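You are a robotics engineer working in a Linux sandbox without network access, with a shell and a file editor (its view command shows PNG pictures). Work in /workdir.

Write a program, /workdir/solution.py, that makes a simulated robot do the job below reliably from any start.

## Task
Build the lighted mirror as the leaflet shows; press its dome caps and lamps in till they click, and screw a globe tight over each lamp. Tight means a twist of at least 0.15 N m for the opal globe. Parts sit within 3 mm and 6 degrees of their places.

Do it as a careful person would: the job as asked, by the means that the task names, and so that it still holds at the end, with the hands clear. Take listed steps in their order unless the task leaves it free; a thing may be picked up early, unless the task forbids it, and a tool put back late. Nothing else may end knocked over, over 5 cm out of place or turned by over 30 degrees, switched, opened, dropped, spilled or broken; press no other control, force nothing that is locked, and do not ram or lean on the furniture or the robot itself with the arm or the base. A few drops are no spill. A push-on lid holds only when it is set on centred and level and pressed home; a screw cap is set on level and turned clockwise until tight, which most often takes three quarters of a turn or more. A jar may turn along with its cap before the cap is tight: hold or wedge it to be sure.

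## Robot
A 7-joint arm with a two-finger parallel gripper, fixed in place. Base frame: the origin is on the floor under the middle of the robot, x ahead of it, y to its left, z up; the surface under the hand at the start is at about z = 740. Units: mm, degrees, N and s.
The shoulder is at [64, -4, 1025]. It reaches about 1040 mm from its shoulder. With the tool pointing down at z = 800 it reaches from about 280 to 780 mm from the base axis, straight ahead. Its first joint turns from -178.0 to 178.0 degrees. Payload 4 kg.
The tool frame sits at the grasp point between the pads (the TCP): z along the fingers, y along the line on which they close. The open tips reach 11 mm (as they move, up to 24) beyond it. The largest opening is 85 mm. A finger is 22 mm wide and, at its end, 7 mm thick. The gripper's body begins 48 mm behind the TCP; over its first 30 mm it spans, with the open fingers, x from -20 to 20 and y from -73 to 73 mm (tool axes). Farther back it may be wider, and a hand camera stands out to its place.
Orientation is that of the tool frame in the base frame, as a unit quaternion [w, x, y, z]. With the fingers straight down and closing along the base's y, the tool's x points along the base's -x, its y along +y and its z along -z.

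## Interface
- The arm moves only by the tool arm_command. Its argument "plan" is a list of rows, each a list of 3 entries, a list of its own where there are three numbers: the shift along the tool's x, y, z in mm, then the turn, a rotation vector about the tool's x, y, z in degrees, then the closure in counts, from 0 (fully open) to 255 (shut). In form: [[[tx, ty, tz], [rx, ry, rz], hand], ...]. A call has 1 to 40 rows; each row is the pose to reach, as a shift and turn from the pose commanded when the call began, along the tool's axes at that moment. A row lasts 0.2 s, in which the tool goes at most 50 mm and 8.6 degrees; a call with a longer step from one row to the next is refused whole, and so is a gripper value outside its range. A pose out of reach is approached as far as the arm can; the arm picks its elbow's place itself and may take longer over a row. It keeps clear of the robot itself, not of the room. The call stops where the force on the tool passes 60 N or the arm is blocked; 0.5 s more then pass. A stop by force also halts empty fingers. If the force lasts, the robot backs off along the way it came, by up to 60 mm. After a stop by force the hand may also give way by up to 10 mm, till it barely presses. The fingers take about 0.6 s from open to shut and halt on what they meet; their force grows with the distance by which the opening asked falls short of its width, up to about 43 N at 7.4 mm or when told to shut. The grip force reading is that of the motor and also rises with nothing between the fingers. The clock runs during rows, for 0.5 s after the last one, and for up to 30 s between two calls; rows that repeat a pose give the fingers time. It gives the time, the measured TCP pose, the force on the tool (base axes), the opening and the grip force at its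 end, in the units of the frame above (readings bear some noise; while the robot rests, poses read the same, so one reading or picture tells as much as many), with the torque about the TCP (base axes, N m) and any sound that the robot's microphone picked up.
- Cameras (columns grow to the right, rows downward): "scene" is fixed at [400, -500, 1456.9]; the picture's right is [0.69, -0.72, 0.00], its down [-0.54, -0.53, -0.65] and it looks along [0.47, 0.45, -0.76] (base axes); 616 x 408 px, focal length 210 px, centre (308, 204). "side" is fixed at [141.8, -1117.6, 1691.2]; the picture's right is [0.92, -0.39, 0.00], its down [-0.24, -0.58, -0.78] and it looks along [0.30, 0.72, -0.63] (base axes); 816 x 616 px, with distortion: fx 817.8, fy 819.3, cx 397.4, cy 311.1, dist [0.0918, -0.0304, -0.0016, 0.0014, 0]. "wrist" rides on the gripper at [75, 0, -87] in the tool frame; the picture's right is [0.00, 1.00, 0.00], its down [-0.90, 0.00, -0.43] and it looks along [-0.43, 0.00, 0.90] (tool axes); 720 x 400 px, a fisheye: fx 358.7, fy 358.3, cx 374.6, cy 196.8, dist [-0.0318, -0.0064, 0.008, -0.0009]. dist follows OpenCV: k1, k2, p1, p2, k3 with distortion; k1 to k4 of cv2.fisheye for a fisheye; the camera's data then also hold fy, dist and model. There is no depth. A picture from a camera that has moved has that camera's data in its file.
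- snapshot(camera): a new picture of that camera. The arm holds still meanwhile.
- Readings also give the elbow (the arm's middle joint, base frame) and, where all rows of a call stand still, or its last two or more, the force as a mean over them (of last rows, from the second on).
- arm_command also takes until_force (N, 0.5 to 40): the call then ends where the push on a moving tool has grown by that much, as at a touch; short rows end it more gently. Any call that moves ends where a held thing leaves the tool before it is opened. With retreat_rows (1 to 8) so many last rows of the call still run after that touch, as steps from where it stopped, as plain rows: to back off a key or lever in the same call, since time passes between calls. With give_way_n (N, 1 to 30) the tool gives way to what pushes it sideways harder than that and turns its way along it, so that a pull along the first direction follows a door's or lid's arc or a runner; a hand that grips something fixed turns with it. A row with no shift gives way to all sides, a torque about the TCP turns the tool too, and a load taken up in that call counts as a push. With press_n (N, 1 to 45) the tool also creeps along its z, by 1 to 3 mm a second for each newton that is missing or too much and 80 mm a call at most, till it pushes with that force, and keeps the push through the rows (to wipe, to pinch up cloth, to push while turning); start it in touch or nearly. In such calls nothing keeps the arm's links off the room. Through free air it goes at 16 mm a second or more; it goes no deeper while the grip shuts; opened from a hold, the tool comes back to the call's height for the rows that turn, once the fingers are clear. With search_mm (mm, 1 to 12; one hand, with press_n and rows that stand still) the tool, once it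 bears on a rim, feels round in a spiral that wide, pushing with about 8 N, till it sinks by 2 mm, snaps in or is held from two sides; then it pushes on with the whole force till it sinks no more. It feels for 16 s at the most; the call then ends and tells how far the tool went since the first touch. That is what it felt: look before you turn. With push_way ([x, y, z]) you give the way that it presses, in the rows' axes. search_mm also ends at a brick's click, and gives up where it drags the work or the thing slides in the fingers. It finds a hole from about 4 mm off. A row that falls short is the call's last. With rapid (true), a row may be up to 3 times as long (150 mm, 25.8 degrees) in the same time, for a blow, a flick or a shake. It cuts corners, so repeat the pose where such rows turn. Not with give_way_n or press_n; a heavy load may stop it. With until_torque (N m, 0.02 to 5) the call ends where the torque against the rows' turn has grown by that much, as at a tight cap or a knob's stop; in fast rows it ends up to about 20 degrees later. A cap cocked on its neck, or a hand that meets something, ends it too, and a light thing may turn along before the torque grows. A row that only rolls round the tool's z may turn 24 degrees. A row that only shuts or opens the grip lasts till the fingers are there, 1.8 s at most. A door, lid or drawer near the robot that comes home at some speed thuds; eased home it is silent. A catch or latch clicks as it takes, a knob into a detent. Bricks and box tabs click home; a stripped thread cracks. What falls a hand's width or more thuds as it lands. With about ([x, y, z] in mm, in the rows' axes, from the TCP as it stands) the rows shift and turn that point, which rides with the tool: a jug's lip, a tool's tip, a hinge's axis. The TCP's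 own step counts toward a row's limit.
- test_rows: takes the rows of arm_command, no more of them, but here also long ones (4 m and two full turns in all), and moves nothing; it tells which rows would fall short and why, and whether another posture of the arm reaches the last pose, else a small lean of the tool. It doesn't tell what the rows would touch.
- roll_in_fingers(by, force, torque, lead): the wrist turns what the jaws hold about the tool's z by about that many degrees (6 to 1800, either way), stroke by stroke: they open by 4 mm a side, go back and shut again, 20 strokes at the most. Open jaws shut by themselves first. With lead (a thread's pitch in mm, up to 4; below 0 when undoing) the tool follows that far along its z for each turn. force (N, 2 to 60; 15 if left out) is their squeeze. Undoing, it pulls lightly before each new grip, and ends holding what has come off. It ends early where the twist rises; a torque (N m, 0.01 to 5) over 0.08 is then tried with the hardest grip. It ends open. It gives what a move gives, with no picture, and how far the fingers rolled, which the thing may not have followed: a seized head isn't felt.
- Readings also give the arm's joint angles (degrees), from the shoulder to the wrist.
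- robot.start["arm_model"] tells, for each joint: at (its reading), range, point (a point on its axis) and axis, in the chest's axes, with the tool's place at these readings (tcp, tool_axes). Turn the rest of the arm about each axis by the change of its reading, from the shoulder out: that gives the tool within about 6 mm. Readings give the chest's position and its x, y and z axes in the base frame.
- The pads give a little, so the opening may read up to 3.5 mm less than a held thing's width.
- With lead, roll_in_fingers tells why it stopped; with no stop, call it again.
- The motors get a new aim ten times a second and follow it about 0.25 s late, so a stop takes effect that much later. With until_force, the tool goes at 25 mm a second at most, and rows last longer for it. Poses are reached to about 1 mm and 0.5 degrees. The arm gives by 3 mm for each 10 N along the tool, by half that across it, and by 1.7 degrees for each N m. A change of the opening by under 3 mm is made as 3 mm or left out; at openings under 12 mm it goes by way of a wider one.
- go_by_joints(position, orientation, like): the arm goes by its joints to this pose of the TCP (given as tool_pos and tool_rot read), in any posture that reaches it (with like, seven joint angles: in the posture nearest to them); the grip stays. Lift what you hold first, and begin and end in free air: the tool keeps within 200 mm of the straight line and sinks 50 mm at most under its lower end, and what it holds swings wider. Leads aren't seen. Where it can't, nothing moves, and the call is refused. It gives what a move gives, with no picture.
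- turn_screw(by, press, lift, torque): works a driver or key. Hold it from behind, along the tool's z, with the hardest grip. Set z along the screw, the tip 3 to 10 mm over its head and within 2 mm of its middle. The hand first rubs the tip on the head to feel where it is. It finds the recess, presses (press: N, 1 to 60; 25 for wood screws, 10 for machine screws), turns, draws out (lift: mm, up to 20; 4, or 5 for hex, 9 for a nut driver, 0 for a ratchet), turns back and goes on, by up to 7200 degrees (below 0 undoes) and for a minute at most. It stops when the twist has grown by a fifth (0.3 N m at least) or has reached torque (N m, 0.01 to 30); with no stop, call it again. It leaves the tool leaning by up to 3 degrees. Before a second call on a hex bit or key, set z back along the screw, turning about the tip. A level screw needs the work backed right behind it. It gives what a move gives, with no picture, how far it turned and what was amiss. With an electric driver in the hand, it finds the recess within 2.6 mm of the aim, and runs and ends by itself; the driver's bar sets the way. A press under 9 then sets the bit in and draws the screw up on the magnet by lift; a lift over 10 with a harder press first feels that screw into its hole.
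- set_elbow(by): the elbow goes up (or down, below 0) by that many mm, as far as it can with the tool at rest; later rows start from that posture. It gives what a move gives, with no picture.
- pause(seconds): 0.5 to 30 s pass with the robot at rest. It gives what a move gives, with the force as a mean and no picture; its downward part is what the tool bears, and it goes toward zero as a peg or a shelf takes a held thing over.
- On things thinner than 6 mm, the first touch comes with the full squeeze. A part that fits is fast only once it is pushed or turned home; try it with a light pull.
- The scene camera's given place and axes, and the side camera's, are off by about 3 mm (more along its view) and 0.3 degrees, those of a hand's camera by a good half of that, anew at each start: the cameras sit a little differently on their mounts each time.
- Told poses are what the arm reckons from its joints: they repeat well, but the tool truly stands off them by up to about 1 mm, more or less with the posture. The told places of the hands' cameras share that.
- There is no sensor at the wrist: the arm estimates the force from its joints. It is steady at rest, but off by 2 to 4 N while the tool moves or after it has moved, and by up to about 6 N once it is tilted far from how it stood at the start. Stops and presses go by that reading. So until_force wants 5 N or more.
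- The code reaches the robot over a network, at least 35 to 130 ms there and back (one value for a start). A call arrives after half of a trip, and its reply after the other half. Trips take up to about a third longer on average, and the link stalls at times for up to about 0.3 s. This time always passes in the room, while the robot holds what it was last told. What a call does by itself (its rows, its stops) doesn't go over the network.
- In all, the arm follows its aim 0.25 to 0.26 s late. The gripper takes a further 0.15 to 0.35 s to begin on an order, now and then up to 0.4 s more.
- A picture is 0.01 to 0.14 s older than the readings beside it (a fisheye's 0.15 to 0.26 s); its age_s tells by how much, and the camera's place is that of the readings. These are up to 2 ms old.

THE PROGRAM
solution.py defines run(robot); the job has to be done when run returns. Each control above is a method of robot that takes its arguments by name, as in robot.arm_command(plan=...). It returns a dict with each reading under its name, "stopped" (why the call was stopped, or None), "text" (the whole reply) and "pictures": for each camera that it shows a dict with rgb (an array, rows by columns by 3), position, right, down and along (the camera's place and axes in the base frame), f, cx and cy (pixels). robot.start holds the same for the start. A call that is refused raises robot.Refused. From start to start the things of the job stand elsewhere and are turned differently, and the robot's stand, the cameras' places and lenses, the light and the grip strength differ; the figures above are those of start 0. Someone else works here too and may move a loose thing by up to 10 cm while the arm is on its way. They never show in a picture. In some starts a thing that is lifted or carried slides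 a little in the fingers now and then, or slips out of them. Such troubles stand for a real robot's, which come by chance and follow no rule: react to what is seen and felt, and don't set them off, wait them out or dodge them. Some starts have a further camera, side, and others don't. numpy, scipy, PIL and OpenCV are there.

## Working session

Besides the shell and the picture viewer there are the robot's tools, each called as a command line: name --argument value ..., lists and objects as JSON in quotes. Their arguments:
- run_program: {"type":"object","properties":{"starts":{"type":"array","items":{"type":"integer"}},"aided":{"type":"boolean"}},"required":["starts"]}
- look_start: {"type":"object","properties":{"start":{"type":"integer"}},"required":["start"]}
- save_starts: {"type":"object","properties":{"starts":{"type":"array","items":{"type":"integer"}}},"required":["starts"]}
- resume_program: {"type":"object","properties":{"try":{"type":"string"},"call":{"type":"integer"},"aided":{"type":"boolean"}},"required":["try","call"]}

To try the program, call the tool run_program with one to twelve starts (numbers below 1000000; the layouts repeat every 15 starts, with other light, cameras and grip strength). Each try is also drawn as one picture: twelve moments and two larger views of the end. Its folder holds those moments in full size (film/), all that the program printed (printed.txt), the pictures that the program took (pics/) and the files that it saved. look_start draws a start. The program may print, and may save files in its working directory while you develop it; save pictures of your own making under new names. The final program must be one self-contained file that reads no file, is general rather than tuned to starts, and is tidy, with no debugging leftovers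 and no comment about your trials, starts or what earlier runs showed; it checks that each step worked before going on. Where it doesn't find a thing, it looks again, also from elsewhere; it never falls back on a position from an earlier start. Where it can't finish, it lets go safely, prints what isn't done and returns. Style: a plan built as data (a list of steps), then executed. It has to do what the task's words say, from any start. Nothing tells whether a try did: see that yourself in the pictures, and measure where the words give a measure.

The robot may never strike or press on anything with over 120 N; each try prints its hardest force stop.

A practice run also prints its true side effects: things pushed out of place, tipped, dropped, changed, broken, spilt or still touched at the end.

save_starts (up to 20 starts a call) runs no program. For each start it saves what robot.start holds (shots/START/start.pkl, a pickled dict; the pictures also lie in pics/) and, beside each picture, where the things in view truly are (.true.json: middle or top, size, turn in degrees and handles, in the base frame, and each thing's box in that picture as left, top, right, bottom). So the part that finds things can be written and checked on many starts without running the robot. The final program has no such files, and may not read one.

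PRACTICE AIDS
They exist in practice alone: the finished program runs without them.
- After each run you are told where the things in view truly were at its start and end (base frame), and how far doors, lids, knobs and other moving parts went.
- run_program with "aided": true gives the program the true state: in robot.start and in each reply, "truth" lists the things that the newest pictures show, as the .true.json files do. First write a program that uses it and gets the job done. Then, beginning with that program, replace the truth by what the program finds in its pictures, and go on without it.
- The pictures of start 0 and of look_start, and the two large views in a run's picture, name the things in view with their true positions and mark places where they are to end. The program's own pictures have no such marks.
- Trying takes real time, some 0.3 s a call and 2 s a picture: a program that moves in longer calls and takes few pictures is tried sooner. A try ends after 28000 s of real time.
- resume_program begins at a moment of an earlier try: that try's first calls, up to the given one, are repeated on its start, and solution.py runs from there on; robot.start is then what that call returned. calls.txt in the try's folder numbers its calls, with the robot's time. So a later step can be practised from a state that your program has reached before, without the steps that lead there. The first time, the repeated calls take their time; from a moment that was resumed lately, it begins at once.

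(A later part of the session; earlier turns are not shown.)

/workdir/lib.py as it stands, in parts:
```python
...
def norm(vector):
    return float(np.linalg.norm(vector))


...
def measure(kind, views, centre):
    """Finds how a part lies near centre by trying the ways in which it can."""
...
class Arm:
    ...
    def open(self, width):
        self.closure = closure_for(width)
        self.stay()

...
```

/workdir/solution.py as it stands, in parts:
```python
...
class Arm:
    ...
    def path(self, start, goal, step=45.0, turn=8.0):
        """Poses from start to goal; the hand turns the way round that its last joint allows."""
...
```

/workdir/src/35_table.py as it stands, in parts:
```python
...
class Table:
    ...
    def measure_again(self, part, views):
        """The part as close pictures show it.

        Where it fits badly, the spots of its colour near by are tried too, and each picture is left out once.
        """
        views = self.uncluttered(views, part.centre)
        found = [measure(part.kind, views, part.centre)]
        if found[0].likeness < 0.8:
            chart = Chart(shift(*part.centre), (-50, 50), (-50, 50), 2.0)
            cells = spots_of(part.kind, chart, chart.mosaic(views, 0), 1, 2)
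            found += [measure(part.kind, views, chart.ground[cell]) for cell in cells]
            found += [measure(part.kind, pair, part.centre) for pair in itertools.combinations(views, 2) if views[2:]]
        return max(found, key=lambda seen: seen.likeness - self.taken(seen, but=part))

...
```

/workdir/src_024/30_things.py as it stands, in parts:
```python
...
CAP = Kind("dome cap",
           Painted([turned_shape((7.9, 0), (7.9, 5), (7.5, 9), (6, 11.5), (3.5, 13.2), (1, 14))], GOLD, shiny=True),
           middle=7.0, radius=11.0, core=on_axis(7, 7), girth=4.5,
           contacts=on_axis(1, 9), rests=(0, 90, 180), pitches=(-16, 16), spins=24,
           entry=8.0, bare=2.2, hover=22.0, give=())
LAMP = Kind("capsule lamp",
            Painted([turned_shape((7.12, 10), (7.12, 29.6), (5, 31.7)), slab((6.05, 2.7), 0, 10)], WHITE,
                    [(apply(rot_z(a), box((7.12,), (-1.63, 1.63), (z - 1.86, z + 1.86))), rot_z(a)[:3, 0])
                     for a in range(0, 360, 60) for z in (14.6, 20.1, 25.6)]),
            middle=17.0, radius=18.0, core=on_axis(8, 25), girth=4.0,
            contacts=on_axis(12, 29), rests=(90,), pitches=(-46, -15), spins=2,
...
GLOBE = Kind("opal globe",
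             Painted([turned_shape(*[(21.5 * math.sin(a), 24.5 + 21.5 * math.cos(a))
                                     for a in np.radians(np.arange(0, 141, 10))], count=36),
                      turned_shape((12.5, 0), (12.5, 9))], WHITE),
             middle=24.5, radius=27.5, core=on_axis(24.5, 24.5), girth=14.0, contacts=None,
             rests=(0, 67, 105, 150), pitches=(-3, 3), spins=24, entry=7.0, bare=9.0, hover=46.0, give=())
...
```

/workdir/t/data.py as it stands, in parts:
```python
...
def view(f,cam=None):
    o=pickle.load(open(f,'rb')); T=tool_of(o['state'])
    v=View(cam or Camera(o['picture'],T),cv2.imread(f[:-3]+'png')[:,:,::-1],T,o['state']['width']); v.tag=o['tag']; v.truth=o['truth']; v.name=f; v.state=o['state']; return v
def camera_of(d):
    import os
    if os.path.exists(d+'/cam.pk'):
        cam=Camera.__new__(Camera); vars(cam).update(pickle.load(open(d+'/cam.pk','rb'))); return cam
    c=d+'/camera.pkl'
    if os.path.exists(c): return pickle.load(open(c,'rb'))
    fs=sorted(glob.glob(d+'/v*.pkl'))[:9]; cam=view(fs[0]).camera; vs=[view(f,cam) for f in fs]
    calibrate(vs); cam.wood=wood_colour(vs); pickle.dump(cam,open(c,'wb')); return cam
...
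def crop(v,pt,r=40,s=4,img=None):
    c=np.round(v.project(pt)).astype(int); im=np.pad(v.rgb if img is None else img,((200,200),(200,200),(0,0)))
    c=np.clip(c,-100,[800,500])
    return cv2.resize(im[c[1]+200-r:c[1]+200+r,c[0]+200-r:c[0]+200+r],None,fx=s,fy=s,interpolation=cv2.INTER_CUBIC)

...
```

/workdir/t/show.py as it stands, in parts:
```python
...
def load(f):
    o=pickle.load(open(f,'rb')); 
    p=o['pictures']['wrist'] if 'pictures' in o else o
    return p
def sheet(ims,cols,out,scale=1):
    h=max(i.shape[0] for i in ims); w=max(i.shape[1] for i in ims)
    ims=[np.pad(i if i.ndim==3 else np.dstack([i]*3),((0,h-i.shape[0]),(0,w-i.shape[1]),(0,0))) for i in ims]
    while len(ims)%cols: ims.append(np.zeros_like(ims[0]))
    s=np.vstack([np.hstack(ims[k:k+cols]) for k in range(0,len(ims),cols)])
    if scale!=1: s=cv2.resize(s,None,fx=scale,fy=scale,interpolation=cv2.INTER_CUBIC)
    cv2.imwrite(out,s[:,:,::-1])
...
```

```bash
cd /workdir && cat src/30_things.py && cat t/m3.py | head -40; ls runs/026_start239 | head -20; ls runs/026_start239/pics | tail -5; cat t/data.py
```

```text
# ---------------------------------------------------------------- the things of the job

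FRAME_BODY = Edged(np.vstack([slab(np.subtract(FRAME_HALF, inset), z) for inset, z in
                              ((4, 0), (1.2, 1.2), (0, 4), (0, 18), (1.2, 20.8), (4, FRAME_TOP))]), BLUE, 1)
FRAME_PANEL = Edged(slab(PANEL_HALF, FRAME_TOP), BLUE, -1)
FRAME_RINGS = [Edged(turned_shape((16.1, FRAME_TOP), (16.1, 24.2), (8, SOCKET_TOP), count=48) + (*at, 0), BLUE, -1,
                     straight=False) for at in SOCKETS]
PANE_GLASS = Edged(slab(PANE_HALF, 0, PANE_THICK), RED, 0)
PANE_BOSS = turned_shape((BOSS_RADIUS, 0), (BOSS_RADIUS, BOSS_TOP)) + (BOSS_AT, 0, 0)
BOSS_RIM = Edged(turned_shape((BOSS_RADIUS, BOSS_TOP), count=48) + (BOSS_AT, 0, 0), GREEN, 0, straight=False)
PANE_POINTS = dotted([PANE_GLASS.points], 8)
BOARD_EDGE = Edged(slab(BOARD_HALF, BOARD_TOP), RED, 1)
RACK_BODY = Edged(slab(RACK_HALF, BOARD_TOP, RACK_TOP), BLUE, 1)
LEAFLET_SHEET = Edged(apply(rot_y(LEAFLET_LEAN), slab((0, LEAFLET_HALF), 0, LEAFLET_LENGTH)), BLUE, 1)


@dataclass(eq=False)
class Kind:
    """A kind of small part. Its axes: z from the middle of its foot toward its top."""
    name: str
    look: Painted
    middle: float           # height of its middle over the foot
    radius: float           # of a ball round the middle that holds it
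    core: np.ndarray        # points inside it ...
    girth: float            # ... and how far from them nothing else can be
    contacts: np.ndarray    # where pads can bear on it from the side
    rests: tuple            # tilts at which it lies still, the handiest first
    pitches: tuple          # range of the hand's pitch in which it can be put in
    spins: int              # in how many ways round it goes in
    entry: float            # how far above its seat it first meets the pin or socket
    bare: float             # how much of it, from the foot up, the fingers must leave free
    hover: float            # how far above its seat it is clear to move sideways
    give: tuple             # how far gripping may move it, along and about its axes (y is the line of closing)

    @cached_property
    def points(self):
        return np.vstack(self.look.pieces)

    def lying(self, centre, heading, tilt):
        """The pose with the middle at centre and the top leaning away from heading."""
        return flat_pose(*centre, heading) @ rot_y(-tilt) @ shift(0, 0, -self.middle)


def on_axis(low, high):
    return np.array([(0, 0, z) for z in np.linspace(low, high, 17)])


CAP = Kind("dome cap",
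           Painted([turned_shape((7.9, 0), (7.9, 5), (7.5, 9), (6, 11.5), (3.5, 13.2), (1, 14))], GOLD, shiny=True),
           middle=7.0, radius=11.0, core=on_axis(7, 7), girth=4.5,
           contacts=on_axis(1, 9), rests=(0, 90, 180), pitches=(-16, 16), spins=24,
           entry=8.0, bare=2.2, hover=22.0, give=())
LAMP = Kind("capsule lamp",
            Painted([turned_shape((7.12, 10), (7.12, 29.6), (5, 31.7)), slab((6.05, 2.7), 0, 10)], WHITE,
                    [(apply(rot_z(a), box((7.12,), (-1.63, 1.63), (z - 1.86, z + 1.86))), rot_z(a)[:3, 0])
                     for a in range(0, 360, 60) for z in (14.6, 20.1, 25.6)]),
            middle=17.0, radius=18.0, core=on_axis(8, 25), girth=4.0,
            contacts=on_axis(12, 29), rests=(90,), pitches=(-46, -15), spins=2,
            entry=8.0, bare=9.0, hover=24.0, give=(0, 0, 3, 0, 0, 30))
GLOBE = Kind("opal globe",
             Painted([turned_shape(*[(21.5 * math.sin(a), 24.5 + 21.5 * math.cos(a))
                                     for a in np.radians(np.arange(0, 141, 10))], count=36),
                      turned_shape((12.5, 0), (12.5, 9))], WHITE),
             middle=24.5, radius=27.5, core=on_axis(24.5, 24.5), girth=14.0, contacts=None,
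             rests=(0, 67, 105, 150), pitches=(-3, 3), spins=24, entry=7.0, bare=9.0, hover=46.0, give=())
CAP_HOLE = turned_shape((1.2, 0), count=8), turned_shape((4.2, 0), (6, 0), count=16)    # points in it, and round it
GLOBE_HOLE = turned_shape((3, 0)), turned_shape((15, 30))


@dataclass(eq=False)
class Part:
    kind: Kind
    pose: np.ndarray
    likeness: float = 1.0

    @property
    def centre(self):
        return apply(self.pose, (0, 0, self.kind.middle))

    @property
    def points(self):
        return apply(self.pose, self.kind.points)

    @property
    def bulk(self):
        """Flat-topped bodies that cover it. Low parts count as higher, so that no finger is planned onto one."""
        if self.kind is not GLOBE:
            return [self.points + 6 * UP]
        return [np.vstack([self.points[:, :2].T, np.full(len(self.points), self.centre[2] + 10)]).T] + [
            turned_shape(ring) + self.centre for ring in ((19.5, 16), (15, 22))]

    @property
    def tilt(self):
        return angle_between(self.pose[:3, 2], UP)

    def axes(self, side=None):
        """Axes at the middle with z along the part, and y toward side or else level."""
        z = self.pose[:3, 2]
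        if side is None:
            side = np.cross(UP, z) if abs(z[2]) < 0.99 else self.pose[:3, 1]
        x = np.cross(side, z) / norm(np.cross(side, z))
        axes = shift(*self.centre)
        axes[:3, :3] = np.column_stack([x, np.cross(z, x), z])
        return axes

    def overlaps(self, other):
        cores = [apply(part.pose, part.kind.core) for part in (self, other)]
        return np.linalg.norm(cores[0][:, None] - cores[1], axis=-1).min() < self.kind.girth + other.kind.girth


def hole_evidence(views, part):
    """1 where the dark hole shows at the foot of a cap or globe, -1 where it should and doesn't, else 0."""
    def contrast(view, pose, hole, body, share):
        hole, body = (view.at(view.rgb[..., GREEN], apply(pose, points)) for points in (hole, body))
        return np.median(hole) / (np.percentile(body, share) + 1)

    facing = [view for view in views if angle_between(view.eye - part.pose[:3, 3], -part.pose[:3, 2]) < 60]
    if part.kind is GLOBE:
        return np.sign(sum(np.sign(0.65 - contrast(view, part.pose, *GLOBE_HOLE, 35)) for view in facing))
    steps = np.arange(-2, 2.1) * (1.2 if part.tilt > 150 else 0.5)
    contrasts = [contrast(view, part.pose @ shift(x, y, 0), *CAP_HOLE, 10)
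                 for view in facing for x in steps for y in steps]
    return np.sign(0.5 - min(contrasts, default=0.5))


def refine(view, part, axes, slack):
    """Fits a part whose pose is nearly known; slack is along and about the given axes."""
    kind = part.kind
    patch = Patch(view, kind.look, part.centre, kind.radius + 10)
    rolls = (0, -20, 20, -40, 40) if slack[5] > 20 else (0,)
    pose = min((fit_drawing([patch], part.pose @ rot_z(roll), axes, slack, (4, 3, 2, 1.2, 0.8)) for roll in rolls),
               key=lambda pose: misfit([patch], pose, 0.7) + 0.002 * norm(turn_of(inverse(pose) @ part.pose)))
    patch.behind = patch.surroundings(pose)
    pose = fit_drawing([patch], pose, axes, np.minimum(slack, (1, 1, 1, 2, 2, 5)), (1.2, 0.8))
    return Part(kind, pose, patch.likeness(pose))


def outline_misfit(patches, part):
    """The misfit of a part's outline alone: in each picture it may shift and change its size."""
    total = 0
    for patch in patches:
        axes = shift(*part.centre) @ swing(UP, patch.view.eye - part.centre)
        total += misfit([patch], fit_drawing([patch], part.pose, axes, (3, 3, 40, 0, 0, 0), (1.2, 0.8)), 0.7)
    return total


def measure(kind, views, centre):
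    """Finds how a part lies near centre by trying the ways in which it can."""
    patches = [Patch(view, kind.look, centre, kind.radius + 12) for view in views]

    def best(poses, count, blur):
        return sorted(poses, key=lambda pose: misfit(patches, pose, blur))[:count]

    def fitted(pose, blurs):
        lies = pose[2, 2] < 0.9 and (kind is GLOBE or pose[2, 2] > -0.9)
        slack = 4, 6, 6, 20 * lies, {CAP: 0, LAMP: 6, GLOBE: 20}[kind] * lies, 30 * (kind is LAMP)
        return fit_drawing(patches, pose, Part(kind, pose).axes(), slack, blurs)

    def cost(pose):
        part, lies = Part(kind, pose), pose[2, 2] < 0.9
        bias = 1 if kind is LAMP else 0.3 ** hole_evidence(views, part)
        if kind is CAP:
            return (outline_misfit(patches, part) + 0.3 * misfit(patches, pose, 0.7)) * bias * 1.45 ** lies
        unsteady = kind is GLOBE and 10 < part.tilt < 57
        return misfit(patches, pose, 0.7) * bias * 1.1 ** lies * 3 ** unsteady

    poses = []
    for tilt in kind.rests:
        if poses:
            centre = Part(kind, poses[0]).centre
        slides = (-8, 0, 8) if kind is LAMP else (0,)
        guesses = [kind.lying(centre, heading, tilt) @ shift(0, 0, slide)
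                   for heading in (range(0, 360, 20) if tilt % 180 else [0]) for slide in slides]
        if poses and kind is CAP:
            poses += sorted(guesses, key=cost)[:2]
        else:
            poses += [fitted(pose, (4, 4, 3, 2, 1.5)) for pose in best(guesses, 3, 1.5 if poses else 4)]
    if kind is LAMP:
        poses = best([pose @ flip @ rot_z(roll) for pose in poses for roll in range(0, 180, 15)
                      for flip in (np.eye(4), shift(0, 0, 41) @ rot_x(180))], 4, 1.5)
    pose = min((fitted(pose, (2, 1.2, 0.7, 0.7)) for pose in poses), key=cost)
    return Part(kind, pose, float(np.mean([patch.likeness(pose) for patch in patches])))
from t.data import *
import time
def chart_image(T,views):
    ch=T.chart; P=ch.ground+UP*(T.floor()+5)[...,None]; acc=0;W=1e-9
    for v in views:
        px=v.project(P); d=v.eye-P; w=np.maximum(d[...,2]/np.linalg.norm(d,axis=2),0)**20*sample(v.clear,px)
        acc=acc+sample(v.rgb,px)*w[...,None]; W=W+w
    im=np.clip(acc/W[...,None]*1.3,0,255).astype(np.uint8); h=T.relief().heights-ch.level
    im=cv2.resize(im,None,fx=2,fy=2,interpolation=cv2.INTER_CUBIC); H=cv2.resize(h,None,fx=2,fy=2,interpolation=cv2.INTER_NEAREST)
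    e=(cv2.dilate(H,np.ones((2,2)))-cv2.erode(H,np.ones((2,2))))>5; im[e]=(255,0,0)
    im=np.ascontiguousarray(im[::-1,::-1])
    for p in T.loose:
        c=ch.cells(p.centre)*2; cv2.putText(im,'%s %.2f t%d'%(p.kind.name.split()[1][0],p.likeness,p.tilt),(int(im.shape[1]-c[1])+10,int(im.shape[0]-c[0])),0,.45,(0,255,0))
    return im
def read(d):
    import os
    vs=views(d,"survey")[:9 if "015_" in d else 12]; t=time.time()
    F=spot_frame(views(d,'first')[:1] or vs[:3],np.array([60,0,1025])); T=Table(F); T.read(vs,{CAP:4,LAMP:6,GLOBE:6}); 
    return T,vs,time.time()-t
if __name__=='__main__':
    ims=[]
    for d in sys.argv[1:]:
        T,vs,t=read('runs/'+d); print(d,'%.1f s'%t,[sum(p.kind is k for p in T.loose) for k in(CAP,LAMP,GLOBE)]); I=inverse(T.frame)
        for n in('pane','board','rack','leaflet'):
            p=getattr(T,n); print('  ',n,None if p is None else ((I@p)[:3,3].round(1),turn_of(I@p).round(1)),end='')
        print(); truth=[t for v in vs for t in v.truth or []]
        if truth:
          for p in T.loose:
            t=min(truth,key=lambda t:norm(t['centre']-p.centre)); 
            print('  ',p.kind.name[-5:],apply(I,p.centre).round(),'%.2f tilt %d'%(p.likeness,p.tilt),(p.centre-t['centre']).round(1) if norm(p.centre-t['centre'])<15 else '',t['tilt'], round(wrap(bearing(-p.pose[:3,2])-t['yaw'])) if p.kind is LAMP else '')
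        ims.append(chart_image(T,vs))
    sheet(ims,1,'v/a.png')
calls.txt
cam.pk
film
film.png
h0059.pk
h0062.pk
h0081.pk
h0084.pk
h0104.pk
h0126.pk
h0129.pk
h0148.pk
h0152.pk
h0172.pk
h0193.pk
h0197.pk
h0217.pk
h0239.pk
h0244.pk
h0265.pk
976_wrist.png
981_wrist.json
981_wrist.png
984_wrist.json
984_wrist.png
import sys,glob,pickle,cv2,numpy as np
sys.path.insert(0,'/workdir'); sys.path.insert(0,'/workdir/t')
from lib import *
from show import sheet
np.set_printoptions(precision=2,suppress=True,linewidth=200)
def tool_of(st):
    w,x,y,z=st['tool_rot']; p=shift(*st['tool_pos']); p[:3,:3]=Rotation.from_quat([x,y,z,w]).as_matrix(); return p
def view(f,cam=None):
    o=pickle.load(open(f,'rb')); T=tool_of(o['state'])
    v=View(cam or Camera(o['picture'],T),cv2.imread(f[:-3]+'png')[:,:,::-1],T,o['state']['width']); v.tag=o['tag']; v.truth=o['truth']; v.name=f; v.state=o['state']; return v
def camera_of(d):
    import os
    if os.path.exists(d+'/cam.pk'):
        cam=Camera.__new__(Camera); vars(cam).update(pickle.load(open(d+'/cam.pk','rb'))); return cam
    c=d+'/camera.pkl'
    if os.path.exists(c): return pickle.load(open(c,'rb'))
    fs=sorted(glob.glob(d+'/v*.pkl'))[:9]; cam=view(fs[0]).camera; vs=[view(f,cam) for f in fs]
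    calibrate(vs); cam.wood=wood_colour(vs); pickle.dump(cam,open(c,'wb')); return cam
def views(d,tag=None):
    cam=camera_of(d)
    return [view(f,cam) for f in sorted(glob.glob(d+'/v*.pkl')) if tag is None or pickle.load(open(f,'rb'))['tag'].startswith(tag)]
def crop(v,pt,r=40,s=4,img=None):
    c=np.round(v.project(pt)).astype(int); im=np.pad(v.rgb if img is None else img,((200,200),(200,200),(0,0)))
    c=np.clip(c,-100,[800,500])
    return cv2.resize(im[c[1]+200-r:c[1]+200+r,c[0]+200-r:c[0]+200+r],None,fx=s,fy=s,interpolation=cv2.INTER_CUBIC)

def overlay(v,pts,s=2,col=(0,255,0),im=None):
    if im is None: im=cv2.resize(v.rgb,None,fx=s,fy=s,interpolation=cv2.INTER_CUBIC)
    for p in pts: cv2.circle(im,tuple(np.round(((p+.5)*s-.5)*16).astype(int)),12,col,-1,cv2.LINE_AA,4)
    return im
def true_frame(v):
    fr=[t for t in v.truth if 'frame' in t['name']][0]; return flat_pose(fr['centre'][0],fr['centre'][1],740,fr['yaw']+90)
```

```bash
cd /workdir && cat > t/k7.py <<'P'
from t.data import *
ims=[]
for d,ns in (('runs/026_start239',None),('runs/026_start254',None)):
    cam=camera_of(d); fs=sorted(glob.glob(d+'/v*.pkl')); groups={}
    for f in fs:
        t=pickle.load(open(f,'rb'))['tag']
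        if t.startswith('part globe'): groups.setdefault(t,[]).append(f)
    for t,g in groups.items():
        if len(g)<3: continue
        vs=[view(f,cam) for f in g[:3]]; c=np.array(list(map(float,t.split()[2:])))
        tr=min([x for x in vs[0].truth if 'globe' in x['name']],key=lambda x:norm(x['centre']-c))
        p=measure(GLOBE,vs,c); p2=measure(GLOBE,vs[:2],c)
        print(d,t,g,'tilt',round(p.tilt),round(p.likeness,2),p.centre,'two',round(p2.tilt),round(p2.likeness,2),tr['centre'],tr['tilt'],tr['yaw'])
        for v in vs: ims.append(crop(v,tr['centre'],70,2))
sheet(ims,6,'v/a.png')
P
timeout 300 python3 -m t.k7
```

```text
runs/026_start239 part globe 427 -335 764 ['runs/026_start239/v0741.pkl', 'runs/026_start239/v0744.pkl', 'runs/026_start239/v0909.pkl', 'runs/026_start239/v0913.pkl'] tilt 0 0.96 [ 427.16 -334.99  764.93] two 0 0.97 [427.0, -335.0, 763.0] 0 75.0
runs/026_start239 part globe 386 -370 765 ['runs/026_start239/v0818.pkl', 'runs/026_start239/v0822.pkl', 'runs/026_start239/v0825.pkl'] tilt 0 0.88 [ 367.77 -365.03  764.96] two 0 0.91 [367.0, -365.0, 761.0] 66 130.0
runs/026_start254 part globe 382 -366 765 ['runs/026_start254/v0749.pkl', 'runs/026_start254/v0753.pkl', 'runs/026_start254/v0756.pkl'] tilt 0 0.88 [ 363.51 -361.11  765.08] two 0 0.92 [362.0, -360.0, 761.0] 67 130.0
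```

View /workdir/v/a.png

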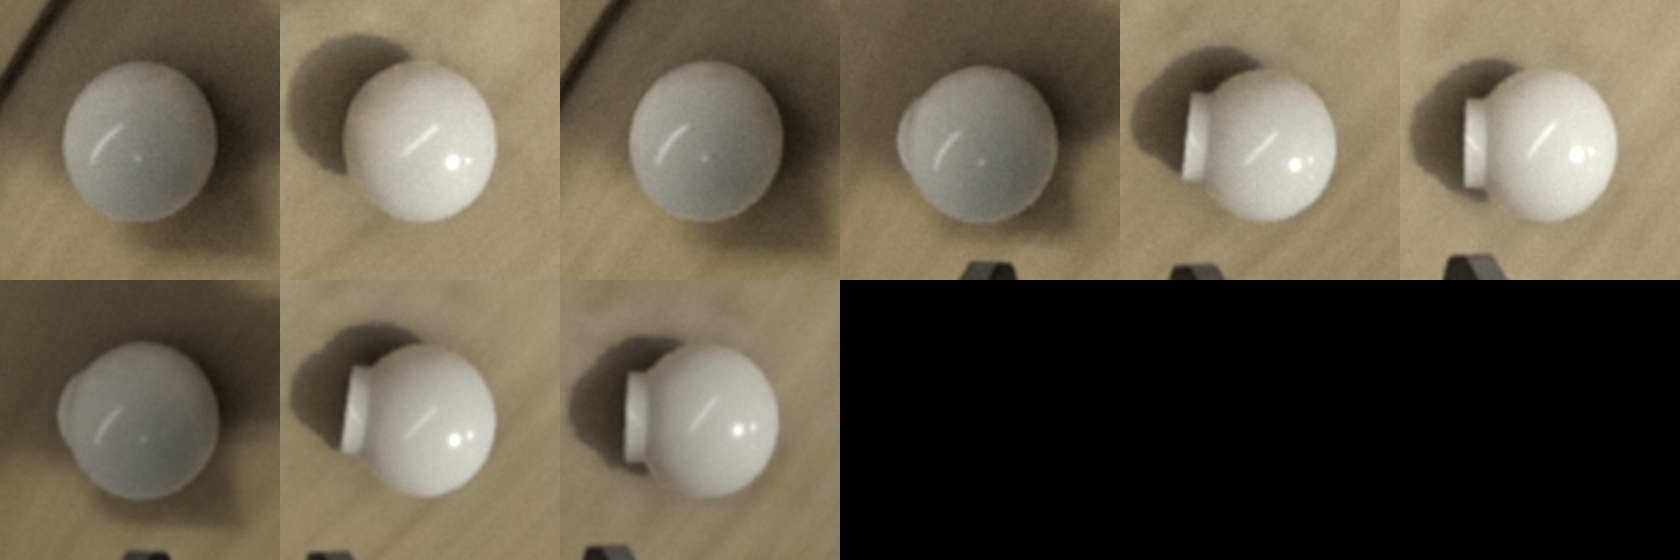

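```bash
cd /workdir && cat > t/k8.py <<'P'
from t.data import *
K={'cap':CAP,'lamp':LAMP,'globe':GLOBE}
for d in sorted(glob.glob('runs/%s_start*'%sys.argv[1])):
    cam=camera_of(d); fs=sorted(glob.glob(d+'/v*.pkl')); groups=[]; last=None
    for f in fs:
        t=pickle.load(open(f,'rb'))['tag']
        if t.startswith('part '):
            if t!=last: groups.append((t,[]))
            groups[-1][1].append(f)
        last=t
    for t,g in groups:
        if len(g)<2: continue
        kind=K[t.split()[1]]; c=np.array(list(map(float,t.split()[2:]))); o=pickle.load(open(g[-1],'rb'))
        trs=[x for x in o['truth'] if t.split()[1] in x['name']]
        if not trs: continue
        tr=min(trs,key=lambda x:norm(x['centre']-c)); off=norm((tr['centre']-c)[:2])
        if not 4<off<35: continue
        vs=[view(f,cam) for f in g[:3]]; p=measure(kind,vs,c); q=measure(kind,vs,p.centre)
        print(d[-3:],t,len(g),'off %.0f'%off,'| first tilt',round(p.tilt),round(p.likeness,2),(p.centre-tr['centre']).round(1),'| again',round(q.tilt),round(q.likeness,2),(q.centre-tr['centre']).round(1),'| true',tr['tilt'],flush=True)
P
(timeout 500 python3 -m t.k8 026 > v/k8a.txt & timeout 500 python3 -m t.k8 025 > v/k8b.txt; wait); cat v/k8a.txt v/k8b.txt
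```

```text
209 part cap 852 -430 747 2 off 4 | first tilt 0 1.0 [-0.7  0.6  4.2] | again 0 1.0 [-0.7  0.6  4.1] | true 0
209 part lamp 383 -372 747 2 off 4 | first tilt 91 0.89 [2.5 1.8 2.3] | again 91 0.89 [2.5 1.8 2.3] | true 90
209 part globe 386 -366 766 2 off 19 | first tilt 64 0.99 [ 1.  -0.1  3.9] | again 64 0.99 [ 0.9 -0.1  3.8] | true 67
215 part cap 119 -469 747 2 off 13 | first tilt 180 0.99 [-0.3 -0.3 -0.2] | again 180 1.0 [-0.3 -0.3 -0.2] | true 180
215 part lamp 125 -468 747 2 off 4 | first tilt 91 0.95 [-1.2 -0.2  1.3] | again 91 0.94 [-1.2 -0.2  1.3] | true 90
217 part lamp 409 -347 747 2 off 6 | first tilt 91 0.93 [0.9 1.1 1.3] | again 91 0.93 [0.9 1.1 1.3] | true 90
217 part lamp 409 -347 747 2 off 6 | first tilt 92 0.92 [0.9 1.2 1.5] | again 91 0.92 [1.  1.2 1.5] | true 90
217 part lamp 394 -339 747 2 off 8 | first tilt 112 0.69 [-2.   0.7  0.6] | again 91 0.91 [1.3 1.6 1.6] | true 90
218 part lamp 363 361 747 2 off 4 | first tilt 91 0.97 [-1.7  0.5  0.9] | again 91 0.97 [-1.6  0.5  1. ] | true 90
218 part lamp 363 361 747 2 off 6 | first tilt 91 0.97 [-0.6  0.3  0.6] | again 91 0.97 [-0.6  0.3  0.6] | true 90
219 part lamp 422 323 746 2 off 16 | first tilt 106 0.37 [-10.2  -0.7   0.2] | again 108 0.34 [-8.4 -0.9  0.6] | true 90
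219 part lamp 422 323 746 2 off 16 | first tilt 108 0.39 [-9.3 -0.6 -0.2] | again 109 0.42 [-7.3 -0.7  0.7] | true 90
220 part lamp 452 387 747 2 off 11 | first tilt 89 0.8 [ 4.5 -4.2  1.5] | again 89 0.8 [ 4.5 -4.2  1.5] | true 90
224 part lamp 421 -335 746 2 off 5 | first tilt 91 0.82 [0.4 1.2 0.9] | again 91 0.82 [0.4 1.2 0.9] | true 90
224 part globe 423 -329 766 2 off 7 | first tilt 58 0.99 [-0.4 -1.1  2.9] | again 58 0.99 [-0.4 -1.1  2.9] | true 67
224 part globe 423 -331 764 2 off 6 | first tilt 0 0.97 [ 0.3 -0.8  3.2] | again 0 0.97 [ 0.3 -0.8  3.2] | true 0
239 part cap 847 -433 747 2 off 4 | first tilt 0 1.0 [-0.6  0.3  1.1] | again 0 1.0 [-0.6  0.3  1.1] | true 0
239 part lamp 431 -333 747 2 off 5 | first tilt 91 0.95 [-0.8  0.2  1.2] | again 91 0.95 [-0.8  0.2  1.2] | true 90
239 part globe 834 97 763 2 off 4 | first tilt 140 0.54 [-7.8 -3.1 14.6] | again 0 0.5 [-10.2  -4.6  19.7] | true 67
239 part globe 386 -370 765 3 off 20 | first tilt 0 0.88 [ 0.8 -0.   4. ] | again 64 0.99 [-1.  -0.2  3.4] | true 66
254 part globe 382 -366 765 3 off 21 | first tilt 0 0.88 [ 1.5 -1.1  4.1] | again 63 0.99 [-0.3 -1.2  3.4] | true 67
254 part globe 422 -333 761 2 off 5 | first tilt 64 0.97 [-0.  -0.5  3. ] | again 64 0.97 [-0.  -0.4  3. ] | true 67
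201 part lamp 393 343 747 2 off 4 | first tilt 91 0.9 [ 0.8 -1.7  0.8] | again 91 0.9 [ 0.8 -1.7  0.8] | true 90
205 part lamp 588 267 755 2 off 12 | first tilt 107 0.21 [-2.   9.8  0.3] | again 101 0.22 [-4.5 10.9  0.1] | true 90
205 part lamp 401 -331 747 2 off 4 | first tilt 91 0.94 [0.7 1.4 1.5] | again 91 0.94 [0.7 1.4 1.4] | true 90
208 part lamp 407 -345 747 2 off 4 | first tilt 91 0.91 [-1.1 -1.   1.3] | again 91 0.91 [-1.1 -1.   1.3] | true 90
209 part lamp 427 -329 747 2 off 5 | first tilt 92 0.9 [1.  0.3 2.3] | again 92 0.9 [1.  0.3 2.2] | true 90
209 part globe 835 101 764 2 off 4 | first tilt 128 0.57 [-5.4 -1.2 13.3] | again 0 0.52 [-7.4 -2.4 17.6] | true 67
209 part globe 838 116 762 3 off 24 | first tilt 86 0.58 [ 1.6  1.6 11.1] | again 150 0.44 [-0.5 -1.7 19.6] | true 66
209 part globe 837 96 771 3 off 4 | first tilt 0 0.5 [-2.1 -2.7 10.2] | again 0 0.47 [-5.  -4.4 15.3] | true 66
209 part globe 837 98 776 3 off 6 | first tilt 0 0.49 [-3.  -2.9 13.6] | again 0 0.47 [-6.8 -3.6 18.6] | true 66
210 part lamp 417 -347 747 2 off 4 | first tilt 92 0.91 [0.7 0.7 0.8] | again 91 0.91 [0.8 0.7 0.8] | true 90
211 part cap 391 -346 747 3 off 8 | first tilt 90 1.0 [-1.  -0.8  0.4] | again 90 1.0 [-1.1 -0.8  0.5] | true 90
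211 part lamp 435 -345 747 2 off 4 | first tilt 91 0.92 [-1.8 -0.6  0.4] | again 91 0.92 [-1.8 -0.6  0.4] | true 90
211 part lamp 428 -350 747 2 off 6 | first tilt 90 0.91 [0.3 1.2 1.3] | again 90 0.91 [0.3 1.2 1.3] | true 90
211 part globe 692 88 772 2 off 4 | first tilt 0 0.99 [-0.3 -1.7  2.8] | again 0 0.99 [-0.3 -1.7  2.8] | true 0
213 part lamp 423 -340 747 2 off 4 | first tilt 91 0.9 [1.1 1.2 1.2] | again 91 0.9 [1.1 1.3 1.2] | true 90
213 part lamp 423 -340 747 2 off 4 | first tilt 91 0.96 [0.7 1.3 1.1] | again 91 0.96 [0.7 1.3 1.1] | true 90
214 part lamp 380 -354 746 2 off 4 | first tilt 91 0.94 [1.1 0.9 0.9] | again 91 0.94 [1.1 0.9 0.9] | true 90
```

```bash
cd /workdir && python3 - <<'P'
import sys; sys.path.insert(0,'.')
from t.ed import *
f='src/35_table.py'
sub(f,"""        found = [measure(part.kind, views, part.centre)]
        if found[0].likeness < 0.8:
""","""        found = [measure(part.kind, views, part.centre)]
        if norm(found[0].centre - part.centre) > 5:     # it has rolled, partly out of what was looked at
            found.append(measure(part.kind, views, found[0].centre))
        if found[0].likeness < 0.8:
""")
P
./mk.sh; awk 'length>120' solution.py; cp final_024.py solution.py; for s in 215 217 218 219 220 239; do echo "== $s"; grep -n -B7 -A2 "TROUBLE" runs/026_start$s/log.txt | cut -c1-200; done | head -120
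```

```text
== 215
161-= lowered -0.1 [-0.3 -0.1]
162-#123 arm_ 1  t 211.9 r466 [346.1, -757.4, 767.9] F [0.2, -0.9, 0.3] Tz 0.15 w 15.9 j [-72, 86, -12, 4, 6, 77, 27]
163-#124 arm_ 5  t 213.5 r469 [346.2, -756.9, 812.9] F [0.5, -0.9, 0.3] Tz 0.17 w 15.9 j [-72, 83, -12, 1, 6, 81, 27]
164-#125 snap held
165-= truth-hold in tool axes [ 1.6 -0.8 -0.1] tilt 1 (mine 1.4) yaw 107.0 (mine 0.1)
166-= held hold [-6.79 -0.   20.32] alpha 15.0 skew 0.0 roll 45.0
167-#127 arm_ 11  t 217.1 r476 [335.3, -431.7, 815.8] F [0.2, -0.8, -1.2] Tz 0.03 w 0.0 j [-84, 43, -28, 98, 10, 36, 57] stopped in row 11: the held thing left the tool; the commanded pose is now the 
168:!!! TROUBLE the arm stopped in row 11: the held thing left the tool; the commanded pose is now the measured one
169-#128 arm_ 1  t 218.6 r477 [335.4, -431.8, 815.8] F [0.2, -0.9, -1.2] Tz 0.04 w 8.1 j [-84, 43, -28, 98, 10, 36, 57]
170-#129 arm_ 6  t 220.4 r479 [335.7, -432.2, 866.0] F [0.3, -0.2, -0.6] Tz -0.11 w 8.1 j [-85, 39, -30, 96, 8, 43, 58]
--
317-#268 arm_ 17  t 442.6 r834 [594.7, -72.4, 806.3] F [2.7, -1.4, -0.6] Tz 0.35 w 24.9 j [-52, 79, -66, 65, 22, 75, 98]
318-#269 snap hover
319-= refine capsule lamp [-152.7  391.8    7.3] tilt 90.7 like 0.97 dTRUE [-0.2 -2.6  0.3] tilt 90 yaw 92.0 moved [ 0.  -0.7  0. ]
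320-#270 arm_ 3  t 443.9 r837 [594.9, -72.6, 795.0] F [0.4, -1.9, -0.5] Tz -0.01 w 24.9 j [-52, 80, -65, 65, 23, 74, 99]
321-#271 arm_ 12 {'until_force': 7.0} t 446.9 r840 [595.0, -73.1, 766.4] F [-0.1, -1.0, -1.2] Tz 0.12 w 24.9 j [-52, 83, -64, 64, 24, 73, 101]
322-= lowered -0.2 [ 0.4 -0.2]
323-#272 arm_ 1  t 448.3 r841 [595.0, -73.0, 766.5] F [-0.1, -1.0, -1.3] Tz 0.13 w 0.0 j [-52, 83, -64, 64, 24, 73, 101]
324:!!! TROUBLE what the hand held has slipped out
325-#273 arm_ 1  t 449.5 r843 [595.0, -73.1, 766.5] F [0.0, -1.1, -1.2] Tz 0.13 w 8.1 j [-52, 83, -64, 64, 24, 73, 101]
326-#274 arm_ 5  t 451.1 r844 [594.0, -73.1, 811.5] F [1.4, -1.9, -2.7] Tz 0.13 w 8.1 j [-52, 79, -66, 65, 22, 76, 99]
== 217
73-= lowered -0.4 [-0.1  0.2]
74-#59 arm_ 1  t 116.1 r281 [444.5, -562.8, 765.9] F [0.8, -0.7, 1.0] Tz 0.02 w 15.9 j [-48, 68, 24, 44, -24, 71, -99]
75-#60 arm_ 5  t 117.6 r283 [444.9, -562.3, 811.2] F [0.6, 1.6, -0.1] Tz -0.01 w 15.9 j [-48, 65, 25, 42, -23, 76, -100]
76-#61 snap held
77-= truth-hold in tool axes [ 0.6 -0.2  0.2] tilt 0 (mine 0.2) yaw -26.0 (mine 0.1)
78-= held hold [ 1.49  0.   19.  ] alpha 0.0 skew 0.0 roll -15.0
79-#63 arm_ 16  t 120.1 r289 [561.0, -265.0, 812.4] F [-0.7, 0.7, -1.0] Tz -0.07 w 0.0 j [-21, 48, 14, 78, -12, 55, -77] stopped in row 9: the held thing left the tool; the commanded pose is now the m
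80:!!! TROUBLE the arm stopped in row 9: the held thing left the tool; the commanded pose is now the measured one
81-#64 arm_ 1  t 121.2 r291 [560.9, -265.1, 812.6] F [0.8, 0.3, 0.4] Tz -0.05 w 8.1 j [-21, 48, 14, 78, -12, 55, -77]
82-#65 arm_ 6  t 123.0 r293 [560.8, -265.2, 862.7] F [0.9, 0.6, -0.1] Tz -0.11 w 8.1 j [-20, 44, 14, 76, -11, 62, -78]
--
269-#231 arm_ 1  t 372.3 r686 [457.4, -381.2, 766.9] F [2.4, -0.2, -0.4] Tz 0.05 w 15.7 j [-54, 56, 10, 80, -43, 62, -48]
270-#232 arm_ 5  t 373.9 r689 [457.6, -381.1, 812.4] F [0.3, -0.9, -0.6] Tz 0.05 w 15.7 j [-54, 52, 11, 79, -41, 66, -51]
271-#233 snap held
272-= truth-hold in tool axes [-0.1 -0.2  0.7] tilt 180 (mine 179.7) yaw 13.0 (mine 179.9)
273-= held hold [-1.12 -0.   23.45] alpha 150.0 skew -0.0 roll 45.0
274-= rest 7.29 at [-167.9 -259.8   21.6] head 60 pitch 59
275-#235 arm_ 25  t 377.8 r698 [427.8, -372.2, 801.1] F [1.7, -0.2, -1.1] Tz 0.14 w 0.0 j [-74, 62, -15, 70, -26, 74, 43] stopped in row 15: the held thing left the tool; the commanded pose is now the
276:!!! TROUBLE the arm stopped in row 15: the held thing left the tool; the commanded pose is now the measured one
277-#236 arm_ 1  t 379.0 r699 [427.7, -372.3, 801.3] F [1.7, 0.0, -1.1] Tz 0.13 w 8.1 j [-74, 62, -15, 70, -26, 74, 43]
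278-#237 arm_ 6  t 380.7 r701 [427.4, -372.2, 850.9] F [1.9, -0.7, -0.2] Tz 0.01 w 8.1 j [-74, 58, -16, 70, -26, 78, 40]
== 218
749-#574 arm_ 10  t 1010.7 r1622 [566.6, 514.6, 822.4] F [-0.6, -0.6, -0.7] Tz 0.09 w 60.7 j [48, 76, 21, 14, -20, 91, -43]
750-#575 snap hover
751-= refine opal globe [-32.6 470.6  24.5] tilt 0.0 like 1.00 dTRUE [-207.8  106.     1.5] tilt 0 yaw -136.0 moved [-1.1  0.1  0. ]
752-#576 arm_ 3  t 1012.0 r1625 [565.9, 515.0, 807.9] F [-0.6, 1.1, 1.2] Tz 0.13 w 60.7 j [48, 76, 21, 17, -20, 88, -42]
753-#577 arm_ 13 {'until_force': 7.0} t 1015.2 r1628 [566.5, 514.8, 773.5] F [-1.5, 2.3, 1.4] Tz 0.02 w 60.7 j [48, 77, 20, 20, -20, 84, -41]
754-= lowered 0.1 [ 0.3 -0.2]
755-#578 arm_ 1  t 1016.3 r1629 [566.4, 514.9, 773.6] F [-1.7, 2.6, 1.1] Tz 0.02 w 31.8 j [48, 77, 20, 20, -20, 84, -41]
756:!!! TROUBLE what the hand held has slipped out
757-#579 arm_ 1  t 1017.4 r1630 [566.4, 514.9, 773.6] F [-1.7, 2.6, 1.1] Tz 0.03 w 40.0 j [48, 77, 20, 20, -20, 84, -41]
758-#580 arm_ 6  t 1019.2 r1631 [565.8, 515.1, 828.4] F [-0.1, 1.1, 0.5] Tz -0.15 w 40.0 j [48, 75, 20, 14, -20, 92, -43]
== 219
325-= grasp 1.78 at [-156.2  269.8   25.7] head 120 pitch 44 open 32 hold [-0.76  0.   25.25] alpha -46.0 skew 0.0 roll 6.9 True
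326-#254 arm_ 15  t 407.9 r745 [445.6, 314.5, 805.6] F [2.7, -1.0, 0.0] Tz -0.01 w 31.6 j [-14, 65, -50, 92, 1, 46, 102]
327-#255 snap hover
328-= refine capsule lamp [-165.4  284.4    7.3] tilt 91.0 like 0.95 dTRUE [ 0.4 -1.6  0.3] tilt 90 yaw -150.0 moved [-0.4 -0.3  0. ]
329-#256 arm_ 3  t 409.2 r748 [445.2, 315.0, 793.7] F [2.0, -0.8, 1.1] Tz 0.19 w 31.6 j [-14, 66, -50, 92, 1, 45, 102]
330-#257 arm_ 12 {'until_force': 7.0} t 411.8 r751 [445.0, 315.0, 771.6] F [1.8, -1.6, 2.3] Tz -0.08 w 31.6 j [-13, 69, -49, 92, 2, 43, 103] stopped in row 10: TOUCH
331-= lowered 5.9 [-0.1  0.6]
332:!!! TROUBLE the fingers met something beside the capsule lamp
333-#258 arm_ 1  t 413.0 r752 [445.1, 314.9, 771.6] F [1.8, -1.6, 1.3] Tz -0.08 w 39.7 j [-13, 69, -49, 92, 2, 43, 103]
334-#259 arm_ 5  t 414.6 r754 [445.2, 314.5, 815.9] F [1.9, -1.2, 0.2] Tz 0.0 w 39.7 j [-14, 64, -51, 92, 1, 47, 101]
== 220
231-= present (82, -114) at [  78.1 -131.5   62. ] head -102 pitch -44
232-#176 arm_ 13 {'until_force': 7.0} t 303.2 r618 [679.8, -135.7, 801.4] F [-3.5, -0.5, 4.7] Tz -0.43 w 14.0 j [-22, 71, 27, 50, -65, 91, -50]
233-= lowered -0.6 [ 0.1 -0.3]
234-#177 arm_ 23 {'until_force': np.float64(21.3)} t 306.8 r625 [679.9, -136.2, 801.3] F [-2.7, -1.3, 3.1] Tz -0.46 w 14.0 j [-22, 71, 27, 50, -64, 92, -50] stopped in row 15: TOUCH
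235-= lowered 1.3 [ 0.2 -0.8]
236-#178 arm_ 30 {'until_force': np.float64(34.9)} t 312.1 r635 [680.3, -136.3, 797.4] F [-1.9, -1.0, 4.1] Tz -0.29 w 14.0 j [-22, 71, 26, 50, -64, 91, -50] stopped in row 23: TOUCH
237-= lowered -3.9 [ 0.6 -0.9]
238:!!! TROUBLE the capsule lamp did not click
239-#179 arm_ 6  t 313.8 r638 [679.8, -136.8, 846.9] F [-1.3, -1.7, -1.3] Tz -0.51 w 14.0 j [-22, 67, 26, 49, -62, 94, -54]
240-= rest 4.76 at [-195.4 -303.8   24.7] head -120 pitch 45
== 239
436-= truth-hold in tool axes [0.1 0.8 0.6] tilt 4 (mine 0.0) yaw 88.0 (mine 86.9)
437-= frame fit 0.72 [ 0.39 -2.31  0.49] [-0.09 -0.06 -0.04] dTRUE [  0.1  -1.5 -16.5] tilt 0 yaw -93.0
438-#335 arm_ 3  t 573.1 r975 [600.5, 25.9, 818.1] F [0.4, -0.9, 1.3] Tz 0.03 w 14.0 j [46, 59, 42, 84, 5, 53, 77]
439-= present (0, 114) at [ -3.4 130.8  61.4] head 102 pitch -40
440-#336 arm_ 13 {'until_force': 7.0} t 575.6 r978 [601.0, 27.0, 809.0] F [0.3, -1.0, 1.0] Tz 0.0 w 14.0 j [46, 60, 42, 83, 5, 53, 76] stopped in row 9: TOUCH
441-= lowered 7.6 [-0.   0.6]
442-#337 arm_ 10 {'press_n': 10, 'search_mm': 3} t 586.6 r998 [598.3, 31.7, 802.2] F [-0.2, -0.6, 3.0] Tz -0.01 w 14.0 j [48, 62, 43, 84, 6, 52, 71] the tool went since the first touch: [-2.8, 4.6, -6
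443:!!! TROUBLE the hand has slid off the place
444-#338 arm_ 6  t 588.4 r1001 [597.9, 31.4, 851.7] F [0.2, 0.0, 1.1] Tz -0.24 w 14.0 j [48, 56, 43, 84, 9, 56, 73]
445-= rest 4.12 at [-150.2 -227.8   24. ] head -116 pitch 49
--
1050-#836 snap held
1051-= truth-hold in tool axes [-0.4  0.8  1.2] tilt 62 (mine 0.2) yaw -118.0 (mine 117.2)
1052-= frame fit 0.90 [ 0.39 -0.63  0.95] [-0.05 -0.06 -0.22] dTRUE [  0.3   0.1 -16. ] tilt 0 yaw -93.0
1053-#837 arm_ 3  t 1563.3 r2498 [519.2, 16.2, 837.7] F [-0.7, 0.0, 1.2] Tz 0.03 w 45.2 j [-23, 41, -40, 100, 33, 51, 86]
1054-= present (-82, 114) at [-81.6 114.1  60.1] head 119 pitch 0
1055-#838 arm_ 16 {'until_force': 7.0} t 1564.7 r2501 [520.1, 16.3, 831.1] F [-0.7, 0.0, 1.0] Tz 0.03 w 45.2 j [-23, 42, -39, 100, 33, 50, 86] stopped in row 4: TOUCH
1056-= lowered 24.0 [-0.8  0.9]
1057:!!! TROUBLE the globe does not go over the lamp
1058-#839 arm_ 6  t 1566.5 r2504 [519.6, 15.7, 881.1] F [-1.2, -1.1, 1.0] Tz -0.31 w 45.2 j [-25, 38, -42, 97, 29, 57, 89]
1059-= rest 1.39 at [-195.4 -241.1   33.3] head 3 pitch 0
```

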